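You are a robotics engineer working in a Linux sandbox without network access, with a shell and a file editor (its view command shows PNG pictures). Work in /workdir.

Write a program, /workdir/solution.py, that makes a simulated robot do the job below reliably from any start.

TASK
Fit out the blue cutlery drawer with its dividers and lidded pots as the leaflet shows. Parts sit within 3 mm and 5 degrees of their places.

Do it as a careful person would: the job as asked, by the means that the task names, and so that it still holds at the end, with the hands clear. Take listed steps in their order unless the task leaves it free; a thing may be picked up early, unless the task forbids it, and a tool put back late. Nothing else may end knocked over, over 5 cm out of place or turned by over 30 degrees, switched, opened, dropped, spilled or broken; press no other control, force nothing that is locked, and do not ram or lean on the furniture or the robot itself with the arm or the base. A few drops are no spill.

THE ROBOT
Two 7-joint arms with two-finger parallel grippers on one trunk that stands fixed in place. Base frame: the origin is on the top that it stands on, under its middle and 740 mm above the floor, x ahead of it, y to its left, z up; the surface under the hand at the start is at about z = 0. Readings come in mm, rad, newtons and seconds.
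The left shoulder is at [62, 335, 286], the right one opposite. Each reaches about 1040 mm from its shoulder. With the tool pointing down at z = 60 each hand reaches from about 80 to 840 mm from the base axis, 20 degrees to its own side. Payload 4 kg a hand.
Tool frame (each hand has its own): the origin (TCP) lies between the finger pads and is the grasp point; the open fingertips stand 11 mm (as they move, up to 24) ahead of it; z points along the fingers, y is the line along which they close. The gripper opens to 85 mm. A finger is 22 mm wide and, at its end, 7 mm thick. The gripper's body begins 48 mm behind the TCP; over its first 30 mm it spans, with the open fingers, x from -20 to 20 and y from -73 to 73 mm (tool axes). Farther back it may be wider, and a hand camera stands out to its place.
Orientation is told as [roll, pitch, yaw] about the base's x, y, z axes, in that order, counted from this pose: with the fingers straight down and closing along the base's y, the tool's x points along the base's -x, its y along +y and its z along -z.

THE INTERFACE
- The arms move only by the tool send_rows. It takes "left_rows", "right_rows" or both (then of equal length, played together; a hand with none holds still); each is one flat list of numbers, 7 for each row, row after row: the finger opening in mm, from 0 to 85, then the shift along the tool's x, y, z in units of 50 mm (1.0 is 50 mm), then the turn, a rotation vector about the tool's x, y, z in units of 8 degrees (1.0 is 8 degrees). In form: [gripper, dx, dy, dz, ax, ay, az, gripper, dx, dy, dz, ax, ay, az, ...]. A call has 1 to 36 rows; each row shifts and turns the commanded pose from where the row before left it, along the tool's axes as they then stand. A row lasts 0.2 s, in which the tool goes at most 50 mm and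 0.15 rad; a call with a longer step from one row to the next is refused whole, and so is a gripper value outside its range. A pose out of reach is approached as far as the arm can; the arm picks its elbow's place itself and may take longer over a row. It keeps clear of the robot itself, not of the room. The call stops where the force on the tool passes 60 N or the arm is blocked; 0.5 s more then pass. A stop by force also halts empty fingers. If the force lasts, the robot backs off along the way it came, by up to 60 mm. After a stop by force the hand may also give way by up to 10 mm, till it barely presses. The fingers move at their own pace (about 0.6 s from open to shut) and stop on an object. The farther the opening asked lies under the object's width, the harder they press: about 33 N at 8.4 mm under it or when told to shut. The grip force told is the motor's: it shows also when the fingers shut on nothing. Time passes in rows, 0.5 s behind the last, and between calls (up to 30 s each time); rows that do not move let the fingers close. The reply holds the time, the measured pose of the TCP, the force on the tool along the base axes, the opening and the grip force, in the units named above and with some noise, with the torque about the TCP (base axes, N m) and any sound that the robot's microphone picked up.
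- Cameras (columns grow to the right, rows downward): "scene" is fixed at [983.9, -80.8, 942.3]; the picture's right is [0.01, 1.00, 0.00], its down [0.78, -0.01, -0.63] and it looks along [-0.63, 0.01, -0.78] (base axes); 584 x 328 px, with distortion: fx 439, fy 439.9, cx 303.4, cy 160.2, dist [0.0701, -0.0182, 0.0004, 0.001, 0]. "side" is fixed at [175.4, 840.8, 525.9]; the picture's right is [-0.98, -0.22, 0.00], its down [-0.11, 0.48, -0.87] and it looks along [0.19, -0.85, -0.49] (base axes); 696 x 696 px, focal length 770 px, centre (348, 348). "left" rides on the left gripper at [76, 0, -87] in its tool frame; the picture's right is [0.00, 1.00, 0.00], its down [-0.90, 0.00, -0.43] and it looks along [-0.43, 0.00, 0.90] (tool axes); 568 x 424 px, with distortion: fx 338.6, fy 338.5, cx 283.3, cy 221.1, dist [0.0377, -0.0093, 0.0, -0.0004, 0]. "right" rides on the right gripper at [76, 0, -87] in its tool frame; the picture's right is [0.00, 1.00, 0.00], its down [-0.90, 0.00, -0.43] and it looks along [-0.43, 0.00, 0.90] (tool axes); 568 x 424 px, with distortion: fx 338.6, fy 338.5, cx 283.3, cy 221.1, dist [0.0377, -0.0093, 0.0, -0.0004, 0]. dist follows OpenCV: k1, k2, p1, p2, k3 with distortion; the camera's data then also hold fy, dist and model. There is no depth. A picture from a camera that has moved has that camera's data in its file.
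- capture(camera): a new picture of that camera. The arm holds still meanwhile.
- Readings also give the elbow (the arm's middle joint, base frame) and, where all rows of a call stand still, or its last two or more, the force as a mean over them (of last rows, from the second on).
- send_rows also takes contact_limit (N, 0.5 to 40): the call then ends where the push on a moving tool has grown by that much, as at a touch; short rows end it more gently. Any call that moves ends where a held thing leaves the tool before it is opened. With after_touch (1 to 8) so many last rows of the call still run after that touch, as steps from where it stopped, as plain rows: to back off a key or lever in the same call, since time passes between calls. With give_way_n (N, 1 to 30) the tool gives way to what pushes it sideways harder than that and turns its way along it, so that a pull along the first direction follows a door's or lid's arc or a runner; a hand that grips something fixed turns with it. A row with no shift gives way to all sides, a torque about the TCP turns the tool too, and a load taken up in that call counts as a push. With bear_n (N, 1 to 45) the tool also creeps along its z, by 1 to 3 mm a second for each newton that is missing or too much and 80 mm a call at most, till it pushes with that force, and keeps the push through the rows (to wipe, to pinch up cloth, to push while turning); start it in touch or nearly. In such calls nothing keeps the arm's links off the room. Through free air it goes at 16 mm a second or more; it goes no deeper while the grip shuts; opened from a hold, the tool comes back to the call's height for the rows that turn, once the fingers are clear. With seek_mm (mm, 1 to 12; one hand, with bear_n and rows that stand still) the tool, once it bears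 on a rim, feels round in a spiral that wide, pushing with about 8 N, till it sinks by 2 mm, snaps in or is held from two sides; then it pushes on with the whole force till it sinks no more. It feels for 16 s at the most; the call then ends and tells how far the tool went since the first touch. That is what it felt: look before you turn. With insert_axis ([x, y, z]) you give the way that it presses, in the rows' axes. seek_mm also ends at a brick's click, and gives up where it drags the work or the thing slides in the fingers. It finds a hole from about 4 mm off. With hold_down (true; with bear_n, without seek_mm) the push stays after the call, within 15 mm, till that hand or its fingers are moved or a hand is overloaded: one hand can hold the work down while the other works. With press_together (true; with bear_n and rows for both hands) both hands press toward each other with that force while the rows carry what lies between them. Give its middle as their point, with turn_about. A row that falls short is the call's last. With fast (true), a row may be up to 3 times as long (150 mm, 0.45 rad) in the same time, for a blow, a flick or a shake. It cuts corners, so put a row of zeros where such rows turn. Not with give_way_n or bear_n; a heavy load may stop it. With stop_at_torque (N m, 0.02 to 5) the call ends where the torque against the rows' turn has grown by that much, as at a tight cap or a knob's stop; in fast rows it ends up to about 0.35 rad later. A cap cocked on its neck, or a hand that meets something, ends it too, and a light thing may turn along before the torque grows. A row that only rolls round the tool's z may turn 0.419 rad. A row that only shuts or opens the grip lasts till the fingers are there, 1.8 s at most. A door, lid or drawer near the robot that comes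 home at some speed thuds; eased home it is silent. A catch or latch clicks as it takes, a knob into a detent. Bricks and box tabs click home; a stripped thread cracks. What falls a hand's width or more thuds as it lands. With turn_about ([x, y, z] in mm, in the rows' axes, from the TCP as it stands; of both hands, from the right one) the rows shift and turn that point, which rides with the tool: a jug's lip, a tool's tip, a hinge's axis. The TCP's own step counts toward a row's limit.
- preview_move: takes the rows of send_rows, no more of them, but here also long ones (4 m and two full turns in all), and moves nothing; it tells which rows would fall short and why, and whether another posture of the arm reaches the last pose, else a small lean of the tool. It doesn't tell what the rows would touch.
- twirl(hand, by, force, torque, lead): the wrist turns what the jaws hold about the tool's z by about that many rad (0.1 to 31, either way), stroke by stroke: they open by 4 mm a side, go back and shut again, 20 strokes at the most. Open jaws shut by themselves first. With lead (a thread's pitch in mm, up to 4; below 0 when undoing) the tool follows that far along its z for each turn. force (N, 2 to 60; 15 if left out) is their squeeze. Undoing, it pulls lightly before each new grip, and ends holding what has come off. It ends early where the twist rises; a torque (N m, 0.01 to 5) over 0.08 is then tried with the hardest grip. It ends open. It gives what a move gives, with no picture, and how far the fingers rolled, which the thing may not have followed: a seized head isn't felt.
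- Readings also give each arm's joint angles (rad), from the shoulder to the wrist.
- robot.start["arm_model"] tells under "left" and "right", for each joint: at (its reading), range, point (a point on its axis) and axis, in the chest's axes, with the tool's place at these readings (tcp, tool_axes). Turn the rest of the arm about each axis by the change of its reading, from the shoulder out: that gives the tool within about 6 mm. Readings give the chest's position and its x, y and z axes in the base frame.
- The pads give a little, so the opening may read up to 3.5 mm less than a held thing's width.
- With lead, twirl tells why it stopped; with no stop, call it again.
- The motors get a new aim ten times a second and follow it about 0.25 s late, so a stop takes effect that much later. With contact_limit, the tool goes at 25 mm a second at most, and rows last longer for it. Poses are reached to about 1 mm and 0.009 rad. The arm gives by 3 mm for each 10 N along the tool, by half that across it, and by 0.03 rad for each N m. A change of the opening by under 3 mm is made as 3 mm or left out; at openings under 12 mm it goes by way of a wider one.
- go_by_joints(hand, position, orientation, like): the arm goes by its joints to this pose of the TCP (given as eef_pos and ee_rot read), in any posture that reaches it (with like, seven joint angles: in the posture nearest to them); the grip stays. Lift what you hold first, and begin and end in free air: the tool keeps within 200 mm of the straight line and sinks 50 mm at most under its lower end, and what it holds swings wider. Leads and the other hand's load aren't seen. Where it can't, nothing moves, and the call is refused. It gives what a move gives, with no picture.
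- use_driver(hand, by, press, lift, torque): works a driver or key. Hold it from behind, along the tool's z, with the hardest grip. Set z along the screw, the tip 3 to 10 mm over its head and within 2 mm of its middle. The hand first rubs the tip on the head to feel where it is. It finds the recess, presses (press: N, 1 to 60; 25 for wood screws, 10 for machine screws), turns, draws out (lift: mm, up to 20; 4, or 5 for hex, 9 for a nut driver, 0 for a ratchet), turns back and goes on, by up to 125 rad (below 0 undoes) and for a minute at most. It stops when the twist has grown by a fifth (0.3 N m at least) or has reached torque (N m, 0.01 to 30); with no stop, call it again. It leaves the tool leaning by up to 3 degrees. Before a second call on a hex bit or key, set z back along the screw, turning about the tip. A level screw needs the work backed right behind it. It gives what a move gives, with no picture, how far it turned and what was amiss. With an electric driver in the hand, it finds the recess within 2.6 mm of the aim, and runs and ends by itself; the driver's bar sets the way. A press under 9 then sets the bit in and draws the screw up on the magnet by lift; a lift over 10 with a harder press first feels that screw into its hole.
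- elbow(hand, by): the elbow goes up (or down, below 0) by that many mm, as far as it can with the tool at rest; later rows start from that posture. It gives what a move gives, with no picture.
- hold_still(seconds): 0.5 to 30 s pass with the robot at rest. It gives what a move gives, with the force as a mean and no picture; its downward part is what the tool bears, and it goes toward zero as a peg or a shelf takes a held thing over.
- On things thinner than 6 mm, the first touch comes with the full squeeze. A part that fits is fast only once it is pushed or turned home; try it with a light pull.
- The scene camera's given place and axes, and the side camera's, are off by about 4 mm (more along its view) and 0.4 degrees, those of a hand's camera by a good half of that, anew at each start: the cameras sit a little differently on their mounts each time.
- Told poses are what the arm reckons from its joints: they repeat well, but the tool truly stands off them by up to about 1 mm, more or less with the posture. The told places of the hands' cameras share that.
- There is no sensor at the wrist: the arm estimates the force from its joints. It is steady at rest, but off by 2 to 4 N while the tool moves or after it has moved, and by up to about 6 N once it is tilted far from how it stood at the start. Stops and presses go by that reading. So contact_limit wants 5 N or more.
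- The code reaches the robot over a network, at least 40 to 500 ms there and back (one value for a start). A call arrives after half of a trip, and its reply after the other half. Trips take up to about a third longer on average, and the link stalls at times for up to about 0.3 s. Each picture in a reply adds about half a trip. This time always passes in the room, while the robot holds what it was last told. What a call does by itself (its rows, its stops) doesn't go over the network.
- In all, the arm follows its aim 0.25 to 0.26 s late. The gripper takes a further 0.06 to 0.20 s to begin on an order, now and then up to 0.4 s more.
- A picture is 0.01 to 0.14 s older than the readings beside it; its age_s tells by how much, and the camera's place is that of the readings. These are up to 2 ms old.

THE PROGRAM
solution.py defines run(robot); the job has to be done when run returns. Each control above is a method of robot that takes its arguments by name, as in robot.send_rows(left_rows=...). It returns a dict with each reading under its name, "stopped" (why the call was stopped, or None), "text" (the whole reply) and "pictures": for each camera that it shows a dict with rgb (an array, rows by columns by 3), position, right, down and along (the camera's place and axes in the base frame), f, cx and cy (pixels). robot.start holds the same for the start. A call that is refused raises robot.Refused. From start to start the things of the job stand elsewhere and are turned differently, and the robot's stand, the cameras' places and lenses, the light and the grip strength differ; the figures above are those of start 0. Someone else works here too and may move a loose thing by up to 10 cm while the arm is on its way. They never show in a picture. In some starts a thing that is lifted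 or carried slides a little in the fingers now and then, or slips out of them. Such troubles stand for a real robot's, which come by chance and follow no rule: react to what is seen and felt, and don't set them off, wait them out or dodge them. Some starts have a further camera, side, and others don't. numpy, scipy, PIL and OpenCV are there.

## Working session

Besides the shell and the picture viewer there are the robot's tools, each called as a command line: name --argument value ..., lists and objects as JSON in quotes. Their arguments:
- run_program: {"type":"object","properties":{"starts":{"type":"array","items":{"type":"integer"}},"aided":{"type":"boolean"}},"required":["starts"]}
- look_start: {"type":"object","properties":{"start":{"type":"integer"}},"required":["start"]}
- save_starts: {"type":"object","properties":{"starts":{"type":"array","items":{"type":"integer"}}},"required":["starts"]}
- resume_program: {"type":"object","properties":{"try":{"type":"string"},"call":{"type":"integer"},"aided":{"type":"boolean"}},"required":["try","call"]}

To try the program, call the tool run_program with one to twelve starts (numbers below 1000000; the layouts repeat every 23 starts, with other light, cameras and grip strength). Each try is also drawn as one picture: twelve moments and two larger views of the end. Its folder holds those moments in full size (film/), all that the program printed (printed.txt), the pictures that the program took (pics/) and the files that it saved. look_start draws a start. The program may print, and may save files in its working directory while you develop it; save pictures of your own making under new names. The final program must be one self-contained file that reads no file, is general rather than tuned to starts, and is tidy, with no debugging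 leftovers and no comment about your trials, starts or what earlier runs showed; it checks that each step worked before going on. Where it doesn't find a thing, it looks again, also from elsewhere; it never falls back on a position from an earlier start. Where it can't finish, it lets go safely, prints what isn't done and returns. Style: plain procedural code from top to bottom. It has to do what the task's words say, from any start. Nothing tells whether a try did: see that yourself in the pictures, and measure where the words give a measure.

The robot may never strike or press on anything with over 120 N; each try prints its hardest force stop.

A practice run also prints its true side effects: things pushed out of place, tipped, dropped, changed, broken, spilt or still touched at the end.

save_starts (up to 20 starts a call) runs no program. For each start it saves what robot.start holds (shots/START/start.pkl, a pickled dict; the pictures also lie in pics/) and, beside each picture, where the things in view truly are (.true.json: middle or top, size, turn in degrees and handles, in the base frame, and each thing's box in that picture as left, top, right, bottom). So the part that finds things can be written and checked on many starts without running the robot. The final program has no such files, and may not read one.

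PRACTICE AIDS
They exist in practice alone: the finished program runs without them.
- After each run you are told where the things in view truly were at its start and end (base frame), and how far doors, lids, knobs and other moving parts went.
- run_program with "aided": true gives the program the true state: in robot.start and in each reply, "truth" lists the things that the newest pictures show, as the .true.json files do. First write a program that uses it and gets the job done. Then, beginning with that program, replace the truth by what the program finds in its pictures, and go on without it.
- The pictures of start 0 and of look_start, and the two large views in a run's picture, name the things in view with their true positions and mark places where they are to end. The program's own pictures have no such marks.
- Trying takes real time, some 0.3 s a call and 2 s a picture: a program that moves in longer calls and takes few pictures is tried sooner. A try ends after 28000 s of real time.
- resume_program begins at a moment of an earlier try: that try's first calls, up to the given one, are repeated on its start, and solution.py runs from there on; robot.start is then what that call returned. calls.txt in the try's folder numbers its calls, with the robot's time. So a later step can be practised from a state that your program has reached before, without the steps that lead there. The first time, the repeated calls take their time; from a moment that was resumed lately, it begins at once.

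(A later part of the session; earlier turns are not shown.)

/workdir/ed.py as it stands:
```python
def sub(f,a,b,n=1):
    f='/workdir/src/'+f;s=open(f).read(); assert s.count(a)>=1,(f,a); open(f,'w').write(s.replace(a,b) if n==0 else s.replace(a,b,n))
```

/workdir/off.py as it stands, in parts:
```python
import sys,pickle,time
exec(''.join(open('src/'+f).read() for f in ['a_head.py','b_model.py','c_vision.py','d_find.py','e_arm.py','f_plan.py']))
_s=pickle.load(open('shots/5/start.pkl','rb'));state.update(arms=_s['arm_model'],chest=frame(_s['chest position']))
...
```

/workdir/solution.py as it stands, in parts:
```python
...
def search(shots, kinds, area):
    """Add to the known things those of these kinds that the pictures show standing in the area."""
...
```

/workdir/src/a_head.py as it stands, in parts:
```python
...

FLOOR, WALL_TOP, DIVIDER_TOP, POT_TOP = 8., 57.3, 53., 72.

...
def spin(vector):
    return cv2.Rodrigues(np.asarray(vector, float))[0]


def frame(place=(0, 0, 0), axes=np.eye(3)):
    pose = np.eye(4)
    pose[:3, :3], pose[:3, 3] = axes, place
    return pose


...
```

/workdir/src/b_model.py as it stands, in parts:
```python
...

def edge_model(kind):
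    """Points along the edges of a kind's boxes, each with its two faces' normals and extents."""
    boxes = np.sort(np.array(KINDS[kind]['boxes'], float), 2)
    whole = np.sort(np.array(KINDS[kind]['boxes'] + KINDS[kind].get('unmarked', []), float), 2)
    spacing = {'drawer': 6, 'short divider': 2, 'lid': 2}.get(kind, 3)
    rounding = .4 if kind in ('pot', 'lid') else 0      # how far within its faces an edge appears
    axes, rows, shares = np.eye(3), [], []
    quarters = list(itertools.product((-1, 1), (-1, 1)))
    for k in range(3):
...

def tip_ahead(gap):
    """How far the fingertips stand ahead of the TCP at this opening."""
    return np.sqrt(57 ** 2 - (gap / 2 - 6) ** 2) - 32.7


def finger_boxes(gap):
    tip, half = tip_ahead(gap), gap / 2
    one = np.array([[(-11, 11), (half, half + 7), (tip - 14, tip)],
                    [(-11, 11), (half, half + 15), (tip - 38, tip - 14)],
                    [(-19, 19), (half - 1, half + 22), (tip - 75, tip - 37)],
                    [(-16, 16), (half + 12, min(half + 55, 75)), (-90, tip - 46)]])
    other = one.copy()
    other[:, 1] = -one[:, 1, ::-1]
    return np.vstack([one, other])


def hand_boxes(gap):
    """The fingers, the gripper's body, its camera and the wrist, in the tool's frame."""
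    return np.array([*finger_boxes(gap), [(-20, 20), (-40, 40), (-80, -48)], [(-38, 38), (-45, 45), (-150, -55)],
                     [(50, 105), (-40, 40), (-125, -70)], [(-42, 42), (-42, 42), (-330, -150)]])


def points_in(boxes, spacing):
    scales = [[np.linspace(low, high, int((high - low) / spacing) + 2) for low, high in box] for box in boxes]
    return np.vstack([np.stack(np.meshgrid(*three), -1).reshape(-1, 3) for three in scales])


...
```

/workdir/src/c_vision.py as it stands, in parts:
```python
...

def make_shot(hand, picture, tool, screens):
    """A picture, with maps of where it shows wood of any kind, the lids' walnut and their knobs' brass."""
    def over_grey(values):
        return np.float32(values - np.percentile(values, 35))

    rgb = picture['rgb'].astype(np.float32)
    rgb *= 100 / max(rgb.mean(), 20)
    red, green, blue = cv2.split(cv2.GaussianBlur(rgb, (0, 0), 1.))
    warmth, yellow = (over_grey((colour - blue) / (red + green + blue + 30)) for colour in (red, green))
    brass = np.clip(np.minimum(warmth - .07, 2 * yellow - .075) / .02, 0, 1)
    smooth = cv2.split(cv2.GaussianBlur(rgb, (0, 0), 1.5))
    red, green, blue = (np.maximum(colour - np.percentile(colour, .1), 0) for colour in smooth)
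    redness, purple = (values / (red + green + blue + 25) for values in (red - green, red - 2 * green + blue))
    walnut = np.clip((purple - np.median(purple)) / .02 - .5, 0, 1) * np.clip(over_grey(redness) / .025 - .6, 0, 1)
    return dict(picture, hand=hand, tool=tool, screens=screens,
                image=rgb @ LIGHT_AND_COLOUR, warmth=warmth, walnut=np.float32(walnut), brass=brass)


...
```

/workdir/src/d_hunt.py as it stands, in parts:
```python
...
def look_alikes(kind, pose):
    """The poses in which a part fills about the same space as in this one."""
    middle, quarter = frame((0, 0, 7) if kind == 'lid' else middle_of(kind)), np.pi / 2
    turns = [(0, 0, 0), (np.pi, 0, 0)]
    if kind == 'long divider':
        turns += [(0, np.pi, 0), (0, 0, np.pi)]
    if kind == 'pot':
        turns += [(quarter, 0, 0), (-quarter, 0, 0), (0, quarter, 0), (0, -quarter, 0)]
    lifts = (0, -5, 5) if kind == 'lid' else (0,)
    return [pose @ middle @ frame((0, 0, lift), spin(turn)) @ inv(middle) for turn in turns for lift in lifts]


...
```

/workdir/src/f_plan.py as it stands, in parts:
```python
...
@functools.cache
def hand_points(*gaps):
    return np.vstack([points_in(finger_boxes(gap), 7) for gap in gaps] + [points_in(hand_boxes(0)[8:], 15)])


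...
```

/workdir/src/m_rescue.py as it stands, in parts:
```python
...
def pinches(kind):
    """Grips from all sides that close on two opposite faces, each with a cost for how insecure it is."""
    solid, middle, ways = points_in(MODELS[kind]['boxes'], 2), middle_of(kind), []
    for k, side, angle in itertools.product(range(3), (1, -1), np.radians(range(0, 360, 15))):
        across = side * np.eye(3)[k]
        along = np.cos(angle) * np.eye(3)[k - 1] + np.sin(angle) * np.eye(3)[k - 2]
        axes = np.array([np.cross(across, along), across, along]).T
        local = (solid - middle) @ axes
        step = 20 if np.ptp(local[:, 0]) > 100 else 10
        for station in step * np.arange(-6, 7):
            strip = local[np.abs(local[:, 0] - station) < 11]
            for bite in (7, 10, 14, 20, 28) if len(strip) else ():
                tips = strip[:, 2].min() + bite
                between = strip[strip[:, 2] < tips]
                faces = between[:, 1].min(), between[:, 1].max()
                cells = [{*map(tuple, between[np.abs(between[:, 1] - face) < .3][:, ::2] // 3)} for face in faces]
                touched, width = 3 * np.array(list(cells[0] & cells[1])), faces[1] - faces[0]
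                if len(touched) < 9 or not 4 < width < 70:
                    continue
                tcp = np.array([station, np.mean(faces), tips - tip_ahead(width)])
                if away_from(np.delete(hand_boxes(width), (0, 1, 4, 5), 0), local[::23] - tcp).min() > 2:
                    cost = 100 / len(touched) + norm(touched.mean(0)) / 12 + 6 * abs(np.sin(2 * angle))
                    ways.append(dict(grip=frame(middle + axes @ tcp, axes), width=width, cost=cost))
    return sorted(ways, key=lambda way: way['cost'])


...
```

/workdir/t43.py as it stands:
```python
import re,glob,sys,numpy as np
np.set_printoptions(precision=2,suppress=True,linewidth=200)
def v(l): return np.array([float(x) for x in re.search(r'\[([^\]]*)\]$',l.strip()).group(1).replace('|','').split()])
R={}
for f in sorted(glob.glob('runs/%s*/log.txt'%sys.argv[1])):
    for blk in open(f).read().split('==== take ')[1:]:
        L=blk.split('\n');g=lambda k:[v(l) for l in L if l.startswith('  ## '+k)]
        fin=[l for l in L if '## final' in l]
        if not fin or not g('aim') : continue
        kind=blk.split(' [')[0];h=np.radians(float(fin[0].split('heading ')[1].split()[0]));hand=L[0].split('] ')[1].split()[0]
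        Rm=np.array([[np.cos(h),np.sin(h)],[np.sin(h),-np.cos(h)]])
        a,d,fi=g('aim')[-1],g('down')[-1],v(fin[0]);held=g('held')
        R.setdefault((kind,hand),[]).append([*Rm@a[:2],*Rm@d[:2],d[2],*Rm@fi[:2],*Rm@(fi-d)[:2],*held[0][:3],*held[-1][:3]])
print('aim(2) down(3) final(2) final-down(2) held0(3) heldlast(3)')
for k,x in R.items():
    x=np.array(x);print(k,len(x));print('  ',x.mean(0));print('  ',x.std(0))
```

```bash
cd /workdir; PYTHONPATH=. python - <<'EOF'
from ed import sub
import re
sub('a_head.py',"FLOOR, WALL_TOP, DIVIDER_TOP, POT_TOP = 8., 57.3, 53., 72.","FLOOR, WALL_TOP, POT_TOP = 8., 57.3, 72.")
def ren(f,func,a,b):
    p='/workdir/src/'+f;s=open(p).read();m=re.search(r'def %s\(.*?(?=\n\n\n|\Z)'%func,s,re.S)
    body=re.sub(r"(?<![\w'])%s(?![\w'=])"%a,b,m.group(0));open(p,'w').write(s[:m.start()]+body+s[m.end():]);print(body,'\n')
ren('b_model.py','edge_model','run','piece')
for fn in('tip_ahead','finger_boxes','hand_boxes'): ren('b_model.py',fn,'gap','opening')
sub('c_vision.py','def make_shot(hand, picture, tool, screens):','def make_shot(hand, picture, pose, screens):');sub('c_vision.py','tool=tool,','tool=pose,')
sub('d_hunt.py',"""    lifts = (0, -5, 5) if kind == 'lid' else (0,)
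    return [pose @ middle @ frame((0, 0, lift), spin(turn)) @ inv(middle) for turn in turns for lift in lifts]""","""    heights = (0, -5, 5) if kind == 'lid' else (0,)
    return [pose @ middle @ frame((0, 0, z), spin(turn)) @ inv(middle) for turn in turns for z in heights]""")
sub('f_plan.py',"""def hand_points(*gaps):
    return np.vstack([points_in(finger_boxes(gap), 7) for gap in gaps] + [points_in(hand_boxes(0)[8:], 15)])""","""def hand_points(*openings):
    fingers = [points_in(finger_boxes(opening), 7) for opening in openings]
    return np.vstack([*fingers, points_in(hand_boxes(0)[8:], 15)])""")
sub('m_rescue.py',"solid, middle, ways = points_in","points, middle, ways = points_in");sub('m_rescue.py',"(solid - middle)","(points - middle)")
EOF
awk 'length>120{print FILENAME": "FNR": "$0}' src/[a-y]*.py; ./build.sh "{'cross divider':.15,'long divider':.15,'short divider':.3,'pot':.35,'lid':.4}"; tail -3 solution.py
```

```text
def edge_model(kind):
    """Points along the edges of a kind's boxes, each with its two faces' normals and extents."""
    boxes = np.sort(np.array(KINDS[kind]['boxes'], float), 2)
    whole = np.sort(np.array(KINDS[kind]['boxes'] + KINDS[kind].get('unmarked', []), float), 2)
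    spacing = {'drawer': 6, 'short divider': 2, 'lid': 2}.get(kind, 3)
    rounding = .4 if kind in ('pot', 'lid') else 0      # how far within its faces an edge appears
    axes, rows, shares = np.eye(3), [], []
    quarters = list(itertools.product((-1, 1), (-1, 1)))
    for k in range(3):
        i, j = (k + 1) % 3, (k + 2) % 3
        stations = np.arange(boxes[:, k].min() + .25, boxes[:, k].max(), .5)
        for a, b in itertools.product(np.unique(boxes[:, i]), np.unique(boxes[:, j])):
            line = stations[:, None] * axes[k] + a * axes[i] + b * axes[j]
            filled = np.array([inside(boxes, line + .1 * (p * axes[i] + q * axes[j])) for p, q in quarters]).T
            for piece in np.split(np.arange(len(line)), np.flatnonzero((filled[1:] != filled[:-1]).any(1)) + 1):
                pattern = filled[piece[0]]
                if pattern.sum() not in ((1, 3) if kind == 'drawer' else (1,)):
                    continue
                outward = -1 if pattern.sum() == 1 else 1
                p, q = quarters[np.argmax(pattern == (outward < 0))]
                n1, n2 = outward * p * axes[i], outward * q * axes[j]
                middle, length = line[piece].mean(0), len(piece) / 2
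                f1 = outward * n2 * face_width(boxes, middle, n1, outward * n2)
                f2 = outward * n1 * face_width(boxes, middle, n2, outward * n1)
                count = max(1, int(length / spacing))
                for along in (np.arange(count) - (count - 1) / 2) * spacing:
                    rows.append([middle + along * axes[k] - rounding * (n1 + n2), axes[k], n1, n2, f1, f2])
                    shares.append(count ** -.5)
    if kind == 'lid':       # the two rims of the round knob's chamfer
        for out in [*RING, *apply(flat(0, 0, np.pi / 12), RING)]:
            slope, normal = 1.9 * out - 2.3 * UP, unit(2.3 * out + 1.9 * UP)
            rows.append([6 * out + 25.5 * UP, np.cross(UP, out), UP, normal, -12 * out, slope])
            rows.append([7.9 * out + 23.2 * UP, np.cross(UP, out), normal, out, -slope, -13 * UP])
            shares += [.35, .35]
    rows = np.array(rows)
    if 'divider' in kind:   # the ends taper toward the foot
        x, _, z = rows[:, 0].T
        rows[:, 0, 0] -= np.sign(x) * (np.abs(x) == boxes[:, 0].max()) * np.maximum(2 - z / 5, 0)
    probes = rows[:, 0] + (rounding + .15) * rows[:, 2:4].sum(1)    # points just outside the boxes, to test for sight
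    if kind == 'lid':
        probes[probes[:, 2] > 20, 2] = 26.2
    return dict(boxes=whole, points=rows[:, 0], along=rows[:, 1], normals=rows[:, 2:4], faces=rows[:, 4:6],
                probes=probes, shares=np.array(shares)) 

def tip_ahead(opening):
    """How far the fingertips stand ahead of the TCP at this opening."""
    return np.sqrt(57 ** 2 - (opening / 2 - 6) ** 2) - 32.7 

def finger_boxes(opening):
    tip, half = tip_ahead(opening), opening / 2
    one = np.array([[(-11, 11), (half, half + 7), (tip - 14, tip)],
                    [(-11, 11), (half, half + 15), (tip - 38, tip - 14)],
                    [(-19, 19), (half - 1, half + 22), (tip - 75, tip - 37)],
                    [(-16, 16), (half + 12, min(half + 55, 75)), (-90, tip - 46)]])
    other = one.copy()
    other[:, 1] = -one[:, 1, ::-1]
    return np.vstack([one, other]) 

def hand_boxes(opening):
    """The fingers, the gripper's body, its camera and the wrist, in the tool's frame."""
    return np.array([*finger_boxes(opening), [(-20, 20), (-40, 40), (-80, -48)], [(-38, 38), (-45, 45), (-150, -55)],
                     [(50, 105), (-40, 40), (-125, -70)], [(-42, 42), (-42, 42), (-330, -150)]]) 

    log('END', len(undone()), 'undone')
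DROPS = {'cross divider':.15,'long divider':.15,'short divider':.3,'pot':.35,'lid':.4}
RESUMES = {}
```

run_program --starts '[124,125,126,127,128,129,130,131]' --aided true

```text
start 124: the program ran to its end; ended at 1170 s after 683 calls; force stops 0; side effects: none; picture: runs/024_start124/film.png
truly, at the start (base frame, mm): cross divider middle [360.0, 345.0, 23.0], turned 0.0 degrees; long divider middle [360.0, 300.0, 23.0], turned -180.0 degrees; long divider middle [360.0, 255.0, 23.0], turned -180.0 degrees; long divider middle [360.0, 210.0, 23.0], turned -180.0 degrees; short divider middle [270.0, -400.0, 23.0], turned -90.0 degrees; beech pot middle [467.0, -380.0, 32.0], turned 7.0 degrees; walnut lid middle [227.0, -578.0, 13.0], turned 19.0 degrees; short divider middle [320.0, -400.0, 23.0], turned -90.0 degrees; beech pot middle [189.0, -469.0, 32.0], turned -99.0 degrees; walnut lid middle [460.0, -618.0, 13.0], turned -58.0 degrees; cutlery drawer middle [366.0, -100.0, 40.0], turned 90.0 degrees; leaflet middle [699.0, -149.0, 133.0], turned -90.0 degrees
truly, at the end (base frame, mm): cross divider middle [270.0, -100.0, 32.0], turned -90.0 degrees; long divider middle [340.0, -31.0, 32.0], turned -180.0 degrees; long divider middle [340.0, -100.0, 32.0], turned 180.0 degrees; long divider middle [340.0, -169.0, 32.0], turned 180.0 degrees; short divider middle [385.0, -66.0, 32.0], turned 90.0 degrees; beech pot middle [235.0, -136.0, 41.0], turned 90.0 degrees; walnut lid middle [236.0, -136.0, 80.0], turned 90.0 degrees; short divider middle [385.0, 3.0, 32.0], turned 90.0 degrees; beech pot middle [235.0, -205.0, 41.0], turned 0.0 degrees; walnut lid middle [236.0, -205.0, 80.0], turned 0.0 degrees; cross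 screwdriver middle [161.0, 870.0, 101.0], turned 0.0 degrees; electric cross screwdriver middle [78.0, 869.0, 159.0], turned 0.0 degrees
Beginning anew, as the long divider could not be lifted
Beginning anew, as the short divider could not be lifted
Beginning anew, as the pot could not be lifted
Beginning anew, as the hand was stopped on its way
The drawer is fitted out.

start 125: the program ran to its end; ended at 1049 s after 567 calls; force stops 0; side effects: none; picture: runs/024_start125/film.png
truly, at the start (base frame, mm): cross divider middle [360.0, 395.0, 23.0], turned 0.0 degrees; long divider middle [360.0, 350.0, 23.0], turned 180.0 degrees; long divider middle [360.0, 305.0, 23.0], turned 180.0 degrees; long divider middle [360.0, 260.0, 23.0], turned 180.0 degrees; short divider middle [270.0, -350.0, 23.0], turned -90.0 degrees; beech pot middle [417.0, -545.0, 32.0], turned -168.0 degrees; walnut lid middle [189.0, -358.0, 13.0], turned 48.0 degrees; short divider middle [320.0, -350.0, 23.0], turned -90.0 degrees; beech pot middle [484.0, -319.0, 32.0], turned 172.0 degrees; walnut lid middle [216.0, -531.0, 13.0], turned -28.0 degrees; leaflet middle [678.0, -137.0, 133.0], turned -88.0 degrees; cutlery drawer middle [366.0, -50.0, 40.0], turned 90.0 degrees
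truly, at the end (base frame, mm): cross divider middle [270.0, -50.0, 32.0], turned -90.0 degrees; long divider middle [341.0, 19.0, 32.0], turned -180.0 degrees; long divider middle [340.0, -50.0, 32.0], turned 180.0 degrees; long divider middle [340.0, -119.0, 32.0], turned 180.0 degrees; short divider middle [385.0, -16.0, 32.0], turned -91.0 degrees; beech pot middle [236.0, -153.0, 41.0], turned 0.0 degrees; walnut lid middle [236.0, -154.0, 80.0], turned 91.0 degrees; short divider middle [385.0, 54.0, 32.0], turned 90.0 degrees; beech pot middle [235.0, -85.0, 41.0], turned -91.0 degrees; walnut lid middle [235.0, -85.0, 80.0], turned 89.0 degrees; cross screwdriver middle [162.0, 920.0, 101.0], turned 0.0 degrees
Beginning anew, as the hand was stopped on its way
Beginning anew, as the pot is not where it was
The drawer is fitted out.

start 126: the program ran to its end; ended at 1453 s after 844 calls; force stops 0; side effects: none; picture: runs/024_start126/film.png
truly, at the start (base frame, mm): cross divider middle [360.0, 345.0, 23.0], turned 0.0 degrees; long divider middle [360.0, 300.0, 23.0], turned -180.0 degrees; long divider middle [360.0, 255.0, 23.0], turned -180.0 degrees; long divider middle [360.0, 210.0, 23.0], turned -180.0 degrees; short divider middle [270.0, -400.0, 23.0], turned -90.0 degrees; beech pot middle [452.0, -453.0, 32.0], turned -113.0 degrees; walnut lid middle [298.0, -498.0, 13.0], turned -115.0 degrees; short divider middle [320.0, -400.0, 23.0], turned -90.0 degrees; beech pot middle [444.0, -587.0, 32.0], turned 155.0 degrees; walnut lid middle [173.0, -337.0, 13.0], turned 41.0 degrees; cutlery drawer middle [366.0, -100.0, 40.0], turned 90.0 degrees; leaflet middle [664.0, -162.0, 133.0], turned -90.0 degrees
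truly, at the end (base frame, mm): cross divider middle [269.0, -101.0, 32.0], turned -90.0 degrees; long divider middle [339.0, -32.0, 32.0], turned -180.0 degrees; long divider middle [340.0, -101.0, 32.0], turned -180.0 degrees; long divider middle [340.0, -170.0, 32.0], turned -180.0 degrees; short divider middle [384.0, -66.0, 32.0], turned 90.0 degrees; beech pot middle [234.0, -134.0, 41.0], turned 0.0 degrees; walnut lid middle [234.0, -135.0, 80.0], turned -90.0 degrees; short divider middle [384.0, 3.0, 32.0], turned 90.0 degrees; beech pot middle [236.0, -203.0, 41.0], turned -90.0 degrees; walnut lid middle [236.0, -203.0, 80.0], turned -1.0 degrees; cross screwdriver middle [161.0, 870.0, 101.0], turned 0.0 degrees; electric cross screwdriver middle [78.0, 869.0, 159.0], turned 0.0 degrees
Beginning anew, as the hand was stopped on its way
Beginning anew, as the hand was stopped on its way
Beginning anew, as the hand was stopped on its way
Beginning anew, as the lid is not down in its place
Beginning anew, as the lid has slipped out of the fingers
The drawer is fitted out.

start 127: the program ran to its end; ended at 3974 s after 2024 calls; force stops 0; side effects: none; picture: runs/024_start127/film.png
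truly, at the start (base frame, mm): cross divider middle [310.0, 445.0, 23.0], turned 0.0 degrees; long divider middle [310.0, 400.0, 23.0], turned 180.0 degrees; long divider middle [310.0, 355.0, 23.0], turned 180.0 degrees; long divider middle [310.0, 310.0, 23.0], turned 180.0 degrees; short divider middle [220.0, -300.0, 23.0], turned -90.0 degrees; beech pot middle [391.0, -233.0, 32.0], turned 119.0 degrees; walnut lid middle [567.0, -348.0, 13.0], turned -99.0 degrees; short divider middle [270.0, -300.0, 23.0], turned -90.0 degrees; beech pot middle [214.0, -416.0, 32.0], turned -113.0 degrees; walnut lid middle [448.0, -381.0, 13.0], turned -28.0 degrees; leaflet middle [610.0, 99.0, 133.0], turned -93.0 degrees; cutlery drawer middle [316.0, 0.0, 40.0], turned 90.0 degrees
truly, at the end (base frame, mm): cross divider middle [221.0, -1.0, 32.0], turned 90.0 degrees; long divider middle [290.0, -69.0, 32.0], turned 180.0 degrees; long divider middle [290.0, 68.0, 32.0], turned 180.0 degrees; long divider middle [290.0, -1.0, 32.0], turned 180.0 degrees; short divider middle [335.0, 33.0, 32.0], turned -90.0 degrees; beech pot middle [185.0, -35.0, 41.0], turned -180.0 degrees; walnut lid middle [350.0, -225.0, 13.0], turned -90.0 degrees; short divider middle [335.0, 103.0, 32.0], turned -90.0 degrees; beech pot middle [185.0, -104.0, 41.0], turned -2.0 degrees; walnut lid middle [186.0, -35.0, 80.0], turned 89.0 degrees
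Beginning anew, as the hand was stopped on its way
Beginning anew, as the hand was stopped on its way
Beginning anew, as the short divider does not go in
Beginning anew, as the hand was stopped on its way
Beginning anew, as the hand was stopped on its way
Beginning anew, as the lid is not down in its place
Beginning anew, as the lid is not down in its place
Beginning anew, as the lid is not down in its place
Beginning anew, as the lid is not down in its place
Beginning anew, as the lid is not down in its place
Beginning anew, as the lid is not down in its place
Beginning anew, as the lid is not down in its place
Beginning anew, as the lid is not down in its place
Beginning anew, as the lid is not down in its place
Beginning anew, as the lid is not down in its place
Beginning anew, as the lid is not down in its place
Beginning anew, as the lid is not down in its place
Stopping, as too many steps had to be begun anew
Not done: the lid at x = -104, y = -104 in the drawer

start 128: the program ran to its end; ended at 1874 s after 925 calls; force stops 0; side effects: none; picture: runs/024_start128/film.png
truly, at the start (base frame, mm): cross divider middle [310.0, 445.0, 23.0], turned 0.0 degrees; long divider middle [310.0, 400.0, 23.0], turned 180.0 degrees; long divider middle [310.0, 355.0, 23.0], turned 180.0 degrees; long divider middle [310.0, 310.0, 23.0], turned 180.0 degrees; short divider middle [220.0, -300.0, 23.0], turned -90.0 degrees; beech pot middle [401.0, -401.0, 32.0], turned 120.0 degrees; walnut lid middle [416.0, -532.0, 13.0], turned -51.0 degrees; short divider middle [270.0, -300.0, 23.0], turned -90.0 degrees; beech pot middle [54.0, -229.0, 32.0], turned 83.0 degrees; walnut lid middle [123.0, -417.0, 13.0], turned 96.0 degrees; leaflet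 middle [620.0, 71.0, 133.0], turned -87.0 degrees; cutlery drawer middle [316.0, 0.0, 40.0], turned 90.0 degrees
truly, at the end (base frame, mm): cross divider middle [220.0, -1.0, 32.0], turned -90.0 degrees; long divider middle [290.0, -70.0, 32.0], turned -180.0 degrees; long divider middle [290.0, -1.0, 32.0], turned 180.0 degrees; long divider middle [290.0, 69.0, 32.0], turned -180.0 degrees; short divider middle [335.0, 33.0, 32.0], turned -90.0 degrees; beech pot middle [187.0, -35.0, 41.0], turned 179.0 degrees; walnut lid middle [186.0, -35.0, 80.0], turned 89.0 degrees; short divider middle [335.0, 103.0, 32.0], turned -90.0 degrees; beech pot middle [185.0, -105.0, 41.0], turned 90.0 degrees; walnut lid middle [185.0, -104.0, 80.0], turned -180.0 degrees
Beginning anew, as the hand was stopped on its way
Beginning anew, as the hand was stopped on its way
Beginning anew, as the lid could not be lifted
The drawer is fitted out.

start 129: the program ran to its end; ended at 1770 s after 976 calls; force stops 0; side effects: none; picture: runs/024_start129/film.png
truly, at the start (base frame, mm): cross divider middle [360.0, 395.0, 23.0], turned 0.0 degrees; long divider middle [360.0, 350.0, 23.0], turned 180.0 degrees; long divider middle [360.0, 305.0, 23.0], turned 180.0 degrees; long divider middle [360.0, 260.0, 23.0], turned 180.0 degrees; short divider middle [270.0, -350.0, 23.0], turned -90.0 degrees; beech pot middle [210.0, -278.0, 32.0], turned -70.0 degrees; walnut lid middle [263.0, -436.0, 13.0], turned -84.0 degrees; short divider middle [320.0, -350.0, 23.0], turned -90.0 degrees; beech pot middle [478.0, -435.0, 32.0], turned -84.0 degrees; walnut lid middle [496.0, -284.0, 13.0], turned -168.0 degrees; leaflet middle [702.0, -64.0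, 133.0], turned -89.0 degrees; cutlery drawer middle [366.0, -50.0, 40.0], turned 90.0 degrees
truly, at the end (base frame, mm): cross divider middle [270.0, -50.0, 32.0], turned -90.0 degrees; long divider middle [340.0, -50.0, 32.0], turned 180.0 degrees; long divider middle [340.0, 19.0, 32.0], turned 180.0 degrees; long divider middle [340.0, -119.0, 32.0], turned 180.0 degrees; short divider middle [385.0, -16.0, 32.0], turned -90.0 degrees; beech pot middle [237.0, -152.0, 41.0], turned -90.0 degrees; walnut lid middle [236.0, -151.0, 80.0], turned 0.0 degrees; short divider middle [385.0, 53.0, 32.0], turned 90.0 degrees; beech pot middle [235.0, -85.0, 41.0], turned 0.0 degrees; walnut lid middle [235.0, -85.0, 80.0], turned -90.0 degrees
Beginning anew, as the hand was stopped on its way
Beginning anew, as the hand was stopped on its way
Beginning anew, as the hand was stopped on its way
Beginning anew, as the hand was stopped on its way
Beginning anew, as the pot could not be lifted
Beginning anew, as the hand was stopped on its way
Beginning anew, as the hand was stopped on its way
The drawer is fitted out.

start 130: the program ran to its end; ended at 874 s after 485 calls; force stops 0; side effects: none; picture: runs/024_start130/film.png
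truly, at the start (base frame, mm): cross divider middle [310.0, 445.0, 23.0], turned 0.0 degrees; long divider middle [310.0, 400.0, 23.0], turned 180.0 degrees; long divider middle [310.0, 355.0, 23.0], turned 180.0 degrees; long divider middle [310.0, 310.0, 23.0], turned 180.0 degrees; short divider middle [220.0, -300.0, 23.0], turned -90.0 degrees; beech pot middle [366.0, -220.0, 32.0], turned -90.0 degrees; walnut lid middle [272.0, -440.0, 13.0], turned 109.0 degrees; short divider middle [270.0, -300.0, 23.0], turned -90.0 degrees; beech pot middle [515.0, -293.0, 32.0], turned 54.0 degrees; walnut lid middle [247.0, -542.0, 13.0], turned 24.0 degrees; leaflet middle [625.0, 30.0, 133.0], turned -90.0 degrees; cutlery drawer middle [316.0, 0.0, 40.0], turned 90.0 degrees
truly, at the end (base frame, mm): cross divider middle [220.0, 0.0, 32.0], turned -90.0 degrees; long divider middle [290.0, 0.0, 32.0], turned 180.0 degrees; long divider middle [290.0, 69.0, 32.0], turned 180.0 degrees; long divider middle [291.0, -69.0, 32.0], turned 180.0 degrees; short divider middle [335.0, 34.0, 32.0], turned -90.0 degrees; beech pot middle [186.0, -33.0, 41.0], turned 0.0 degrees; walnut lid middle [186.0, -104.0, 80.0], turned 179.0 degrees; short divider middle [335.0, 103.0, 32.0], turned -90.0 degrees; beech pot middle [185.0, -104.0, 41.0], turned 89.0 degrees; walnut lid middle [187.0, -33.0, 80.0], turned -179.0 degrees
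Beginning anew, as the lid has slipped out of the fingers
The drawer is fitted out.

start 131: the program ran to its end; ended at 811 s after 482 calls; force stops 0; side effects: none; picture: runs/024_start131/film.png
truly, at the start (base frame, mm): cross divider middle [360.0, 395.0, 23.0], turned 0.0 degrees; long divider middle [360.0, 350.0, 23.0], turned 180.0 degrees; long divider middle [360.0, 305.0, 23.0], turned 180.0 degrees; long divider middle [360.0, 260.0, 23.0], turned 180.0 degrees; short divider middle [270.0, -350.0, 23.0], turned -90.0 degrees; beech pot middle [396.0, -325.0, 32.0], turned 168.0 degrees; walnut lid middle [408.0, -440.0, 13.0], turned 95.0 degrees; short divider middle [320.0, -350.0, 23.0], turned -90.0 degrees; beech pot middle [551.0, -443.0, 32.0], turned -120.0 degrees; walnut lid middle [539.0, -338.0, 13.0], turned -23.0 degrees; leaflet middle [668.0, -13.0, 133.0], turned -94.0 degrees; cutlery drawer middle [366.0, -50.0, 40.0], turned 90.0 degrees
truly, at the end (base frame, mm): cross divider middle [270.0, -50.0, 32.0], turned -90.0 degrees; long divider middle [340.0, 19.0, 32.0], turned -180.0 degrees; long divider middle [340.0, -50.0, 32.0], turned 180.0 degrees; long divider middle [340.0, -119.0, 32.0], turned 180.0 degrees; short divider middle [385.0, 54.0, 32.0], turned -90.0 degrees; beech pot middle [236.0, -86.0, 41.0], turned -90.0 degrees; walnut lid middle [236.0, -87.0, 80.0], turned 180.0 degrees; short divider middle [385.0, -16.0, 32.0], turned 90.0 degrees; beech pot middle [236.0, -154.0, 41.0], turned -1.0 degrees; walnut lid middle [237.0, -154.0, 80.0], turned 89.0 degrees; cross screwdriver middle [162.0, 920.0, 101.0], turned 0.0 degrees
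Beginning anew, as the pot has slipped out of the fingers
The drawer is fitted out.
```

```bash
cd /workdir; awk '/==== take pot/{p=1} p' runs/024_start127/log.txt | grep -E "INJ|====|!!!!|## final|## press|## aim|## down|seek_mm" | sed "s/array//g; s/  */ /g" | cut -c1-165 | head -70
```

```text
==== take pot [390.77 -232.92 -0.69 | -3.7 -0.4 507.4] right tool [ 390.67 -232.68 70.98] z [ 0. -0. -1.] width 57 call 625
 ## aim [0.36 0.45 56.34 | 0.0 -3.3 3.8]
 ## down [-0.54 -0.05 0.64 | 0.0 -3.3 1.8]
 ## final pot heading 90 [-0.18 -1.00 0.00 | 0.0 0.0 1.6]
==== take pot [214.91 -416.30 -0.18 | -2.7 0.6 1153.1] right tool [ 217.25 -417.19 73.36] z [-0.19 0.08 -0.98] width 57 call 660
#### INJECTED DROP pot [ 194.9 -194.3 169.1]
!!!! TROUBLE the hand was stopped on its way call 680
 ## down [7.93 -92.52 87.72 | -3.4 2.9 -494.2]
==== locate pot [ 194. -194.9 25. ] call 682
==== plan 6.7s pot call 716 [('left', ([29.1, 0. , 60.5]), ([-0.97, -0. , -0.26]), ([-0., -1., -0.]), 'w 57 o 77 c 12.0'), ('right', ([-20. , 0. , 63.67]), ([-0., -0
==== take pot [154.04 -313.52 28.38 | -1296.6 -1142.5 -1297.7] left tool [ 161.5 -253.62 57.75] z [-0.04 -0.25 -0.97] width 57 call 716
 ## down [184.57 70.22 220.15 | 1.1 -659.3 3.3]
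 ## down [164.49 -121.30 -7.96 | -0.0 -7.2 -3.0]
==== take pot [348.97 -225.74 0.10 | 1.3 3.0 3131.0] right tool [ 349.03 -225.6 71.77] z [-0. -0. -1.] width 57 call 762
 ## aim [0.68 -0.45 55.98 | 2.0 -1.0 2.1]
 ## down [0.08 -0.75 0.78 | 2.0 -1.0 2.1]
 ## final pot heading 90 [0.35 -1.08 0.00 | 0.0 0.0 8.1]
==== take lid [448.36 -380.75 0.07 | -1.1 -0.9 1070.9] right tool [ 448.31 -380.73 36.83] z [ 0. -0. -1.] width 16 call 796
 ## aim [-0.28 -0.63 11.81 | 0.1 2.0 1.5]
 ## down [0.06 -0.00 -0.19 | -0.7 0.2 1.5]
 ## final lid heading 67 [-0.33 -0.23 0.00 | 0.0 0.0 -10.6]
==== take lid [566.91 -348.98 -0.10 | -0.4 0.3 1415.7] right tool [ 566.91 -348.96 36.67] z [ 0. -0. -1.] width 16 call 828
#### INJECTED DROP lid [ 345. -206.6 133.5]
!!!! TROUBLE the hand was stopped on its way call 849
 ## down [158.50 -102.12 29.01 | 4.2 1.6 -52.4]
==== locate lid [ 344.6 -206.6 25. ] call 851
==== take lid [340.39 -201.82 0.81 | 0.5 -1.3 1242.8] left tool [ 340.36 -201.86 37.57] z [ 0. 0. -1.] width 16 call 889
 ## aim [0.12 -1.06 11.78 | 0.8 -1.8 5.8]
916 1688.4 l send 2 {'bear_n': 15, 'seek_mm': 3} [187.6, -104.0, 107.8] [0.0, 0.003, 1.948] F [2.2, 3.0, 5.3] 14.8 left joints allow a turn about the tool's z of: [4
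 ## down [2.46 -0.86 4.98 | -0.4 0.9 -17.2]
 ## press False 
!!!! TROUBLE the lid is not down in its place call 923
==== locate lid [ 185.34 -103.93 25. ] call 923
==== plan 2.1s lid call 958 [('left', ([ 0. , -0. , 36.26]), ([ 0., 0., -1.]), ([-1., -0., -0.]), 'w 16 o 36 c 7.2'), None] False [349.41 -225.23 0.00 | 0.0 0.0 -2.1
==== take lid [187.77 -103.33 74.15 | 6.7 -11.2 -12.9] left tool [ 187.36 -103.57 110.42] z [ 0.01 0.01 -1. ] width 16 call 958
 ## down [164.79 -121.52 -63.46 | -0.8 0.0 -0.7]
==== take lid [349.83 -224.15 0.22 | 1.7 -0.2 -12.8] left tool [ 349.82 -224.22 36.98] z [ 0. 0. -1.] width 16 call 985
 ## aim [0.59 -0.40 11.95 | 1.5 -1.6 -0.2]
1012 1885.0 l send 2 {'bear_n': 15, 'seek_mm': 3} [188.8, -103.3, 108.3] [-0.002, 0.002, 1.953] F [0.7, 2.2, 6.1] 14.8 left joints allow a turn about the tool's z of
 ## down [4.29 -0.24 4.05 | -5.0 -4.3 -15.2]
 ## press False 
!!!! TROUBLE the lid is not down in its place call 1019
==== locate lid [ 184.8 -103.92 25. ] call 1019
==== plan 1.0s lid call 1054 [('left', ([ 0. , -0. , 36.26]), ([ 0., 0., -1.]), ([-1., -0., -0.]), 'w 16 o 36 c 7.2'), None] False [348.85 -225.26 0.00 | 0.0 0.0 -2.
==== take lid [188.93 -102.96 74.49 | -2.3 -2.4 -13.2] left tool [ 188.84 -102.87 110.75] z [ 0. -0. -1.] width 16 call 1054
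 ## down [163.98 -121.62 -64.88 | -1.5 2.0 2.5]
==== take lid [348.49 -223.58 0.20 | 1.4 -0.3 -10.0] left tool [ 348.48 -223.63 36.96] z [ 0. 0. -1.] width 16 call 1081
 ## aim [1.36 -0.70 12.76 | -0.4 -0.2 7.5]
1108 2080.3 l send 2 {'bear_n': 15, 'seek_mm': 3} [190.2, -104.2, 108.4] [0.0, 0.005, 1.948] F [0.3, 2.3, 6.9] 14.8 left joints allow a turn about the tool's z of: [
 ## down [4.71 -0.40 4.16 | -3.2 -1.3 -14.5]
 ## press False 
!!!! TROUBLE the lid is not down in its place call 1115
==== locate lid [ 185.35 -104.06 25. ] call 1115
==== plan 1.0s lid call 1150 [('left', ([ 0. , 0. , 36.26]), ([-0., -0., -1.]), ([-0., -1., -0.]), 'w 16 o 36 c 7.2'), None] False [349.51 -225.25 0.00 | -0.0 -0.0 -
==== take lid [190.25 -103.91 74.33 | 8.9 -0.9 -1584.7] left tool [ 190.03 -104.09 110.6 ] z [ 0.01 0. -1. ] width 16 call 1150
 ## down [164.37 -123.71 -64.93 | 2.0 4.0 -5.3]
==== take lid [349.46 -225.36 0.17 | 1.0 0.5 -1568.7] left tool [ 349.45 -225.39 36.94] z [ 0. 0. -1.] width 16 call 1177
 ## aim [0.41 -0.58 12.00 | 3.4 4.9 -1.0]
1204 2275.0 l send 2 {'bear_n': 15, 'seek_mm': 3} [188.6, -103.2, 107.8] [-0.002, 0.005, 1.951] F [1.8, 2.7, 7.4] 14.8 left joints allow a turn about the tool's z of
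 ## down [3.90 -0.75 4.51 | 3.3 -2.7 -12.0]
 ## press False 
!!!! TROUBLE the lid is not down in its place call 1211
==== locate lid [ 185.1 -103.83 25. ] call 1211
==== plan 0.9s lid call 1246 [('left', ([ 0. , 0. , 36.26]), ([-0., -0., -1.]), ([-0., -1., -0.]), 'w 16 o 36 c 7.2'), None] False [349.20 -225.10 0.00 | -0.0 -0.0 -
==== take lid [188.68 -103.07 74.36 | 9.3 -1.7 -1581.9] left tool [ 188.43 -103.24 110.62] z [ 0.01 0. -1. ] width 16 call 1246
 ## down [165.36 -121.16 -60.81 | -4.0 -3.1 -1.9]
==== take lid [350.10 -219.86 0.16 | 1.2 0.6 -1577.1] left tool [ 350.08 -219.91 36.93] z [ 0. 0. -1.] width 16 call 1271
 ## aim [-0.12 -1.09 11.89 | 2.7 -1.2 2.9]
1298 2467.1 l send 2 {'bear_n': 15, 'seek_mm': 3} [187.0, -103.5, 107.7] [0.003, 0.002, 1.948] F [-0.5, 1.1, 7.5] 14.8 left joints allow a turn about the tool's z of
 ## down [1.40 0.58 3.89 | -2.3 -2.2 -18.1]
```

```bash
cd /workdir; python t43.py 024 | tail -12;  grep -h "## final" runs/024_*/log.txt | grep -E "pot|lid" | cut -c11-70 | paste - - - -| column -t | cut -c1-250 | sed 's/0.00  *| *0.0  *0.0//g; s/heading//g; s/  */ /g'
```

```text
('short divider', 'left') 8
   [ 0.09 -0.08 -0.13 -0.33 -0.21 -0.01 -0.    0.13  0.33  0.05  0.26 -0.34  0.05  0.27 -1.74]
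   [0.12 0.09 0.27 0.22 1.72 0.01 0.1  0.28 0.19 0.46 0.19 0.5  0.45 0.2  1.03]
('cross divider', 'right') 2
   [-0.22 -0.36  0.38 -0.02  0.1   0.03  0.27 -0.34  0.28 -0.01 -0.52 -0.21  0.   -0.43 -1.74]
   [0.21 0.1  0.39 0.27 0.18 0.01 0.2  0.4  0.06 0.15 0.03 0.17 0.16 0.02 1.36]
('long divider', 'right') 2
   [-0.3  -0.12  0.16  0.19 -3.61 -0.01  0.13 -0.17 -0.06 -0.1  -0.18 -0.3  -0.09  0.12 -4.58]
   [0.17 0.04 0.06 0.35 0.02 0.02 0.11 0.08 0.24 0.15 0.47 0.03 0.15 0.36 0.13]
('pot', 'left') 2
   [ 0.46  0.08  0.81 -0.15  1.02 -0.04  0.09 -0.85  0.24 -0.35 -0.49 -0.61 -0.27 -0.62 -0.61]
   [0.03 0.52 0.11 0.34 0.08 0.12 0.26 0.01 0.08 0.46 0.09 0.62 0.56 0.23 0.62]bash: column: command not found
```

```bash
cd /workdir; grep -E "^(68[0-9]|69[0-9]|7[0-9][0-9]) look|^  ## (far|TRUE|confirm|held)|====" runs/024_start127/log.txt | awk '/==== locate pot/{p=1} /==== take lid/{p=0} p' | sed "s/array//g; s/  */ /g" | cut -c1-260
```

```text
==== locate pot [ 194. -194.9 25. ] call 682
686 look right
689 look right
692 look right
695 look right
 ## far/close 4 0.95 room 0.2 [155.54 -313.97 28.73 | -1290.3 -1151.0 -1296.1]
701 look left
706 look left
711 look left
716 look left
 ## far/close 8 0.97 room -0.2 [154.04 -313.52 28.38 | -1296.6 -1142.5 -1297.7]
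 ## TRUE {'name': 'beech pot', 'centre': [159.0, -283.0, 29.0], 'size': [57.0, 57.0, 64.0], 'yaw': -7.0, 'tilt': 90, 'foot_top_z': [0.0, 57.0]} mine [ 157.93 -281.76 28.53] x [ 0. -0.01 1. ] up [0.12 0.99 0. ]
==== plan 6.7s pot call 716 [('left', ([29.1, 0. , 60.5]), ([-0.97, -0. , -0.26]), ([-0., -1., -0.]), 'w 57 o 77 c 12.0'), ('right', ([-20. , 0. , 63.67]), ([-0., -0., -1.]), ([0., 1., 0.]), 'w 57 o 79 c 4.5')] [370.00 34.19 227.97 | 512.4 -512.4 1509.4] [349.
==== take pot [154.04 -313.52 28.38 | -1296.6 -1142.5 -1297.7] left tool [ 161.5 -253.62 57.75] z [-0.04 -0.25 -0.97] width 57 call 716
721 look left
 ## confirm 1.00 [1.33 -0.12 -0.46 | 4.3 -8.9 1.5]
728 look left
 ## confirm 0.99 [-1.63 -0.22 -0.06 | -0.7 -7.3 -5.4]
737 look left
738 look right
739 look right
 ## confirm 0.80 [-0.15 0.22 -0.58 | 1.8 2.2 2.6]
746 look right
 ## confirm 0.65 [0.46 -0.56 0.66 | -1.2 -40.6 -2.9]
758 look right
 ## confirm 0.80 [0.47 -0.44 0.10 | 1.9 -0.8 -8.0]
762 look right
==== take pot [348.97 -225.74 0.10 | 1.3 3.0 3131.0] right tool [ 349.03 -225.6 71.77] z [-0. -0. -1.] width 57 call 762
766 look right
 ## confirm 0.76 [-0.13 -0.36 0.02 | 0.1 1.3 1.8]
773 look right
 ## confirm 0.77 [0.26 0.31 -0.44 | -0.3 0.5 4.7]
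776 look right
 ## held 0.76 slid -0.0 [0.22 -0.43 -0.55 | 0.0 6.0 0.7]
781 look right
 ## held 0.73 slid -0.0 [0.19 -0.25 -0.55 | 0.0 6.0 2.1]
783 look right
 ## held 0.74 slid -0.0 [0.18 -0.25 -0.55 | 0.0 6.0 2.3]
792 look right
 ## confirm 0.69 [1.08 0.35 0.00 | 0.0 0.0 8.1]
 ## TRUE {'name': 'beech pot', 'centre': [186.0, -105.0, 41.0], 'size': [57.0, 57.0, 64.0], 'yaw': 0.0, 'tilt': 180, 'foot_top_z': [9.0, 73.0]} mine [ 185.53 -105.2 40. ] x [ 0.01 -1. 0. ] up [0. 0. 1.]
796 look right
```

```bash
cd /workdir; python sh.py 024_start127 686 689 692 695 701 706 711 716 721 728 766 792; python -c "
import cv2;i=cv2.imread('pics/a.png');print(i.shape)"
```

```text
(1696, 1704, 3)
```

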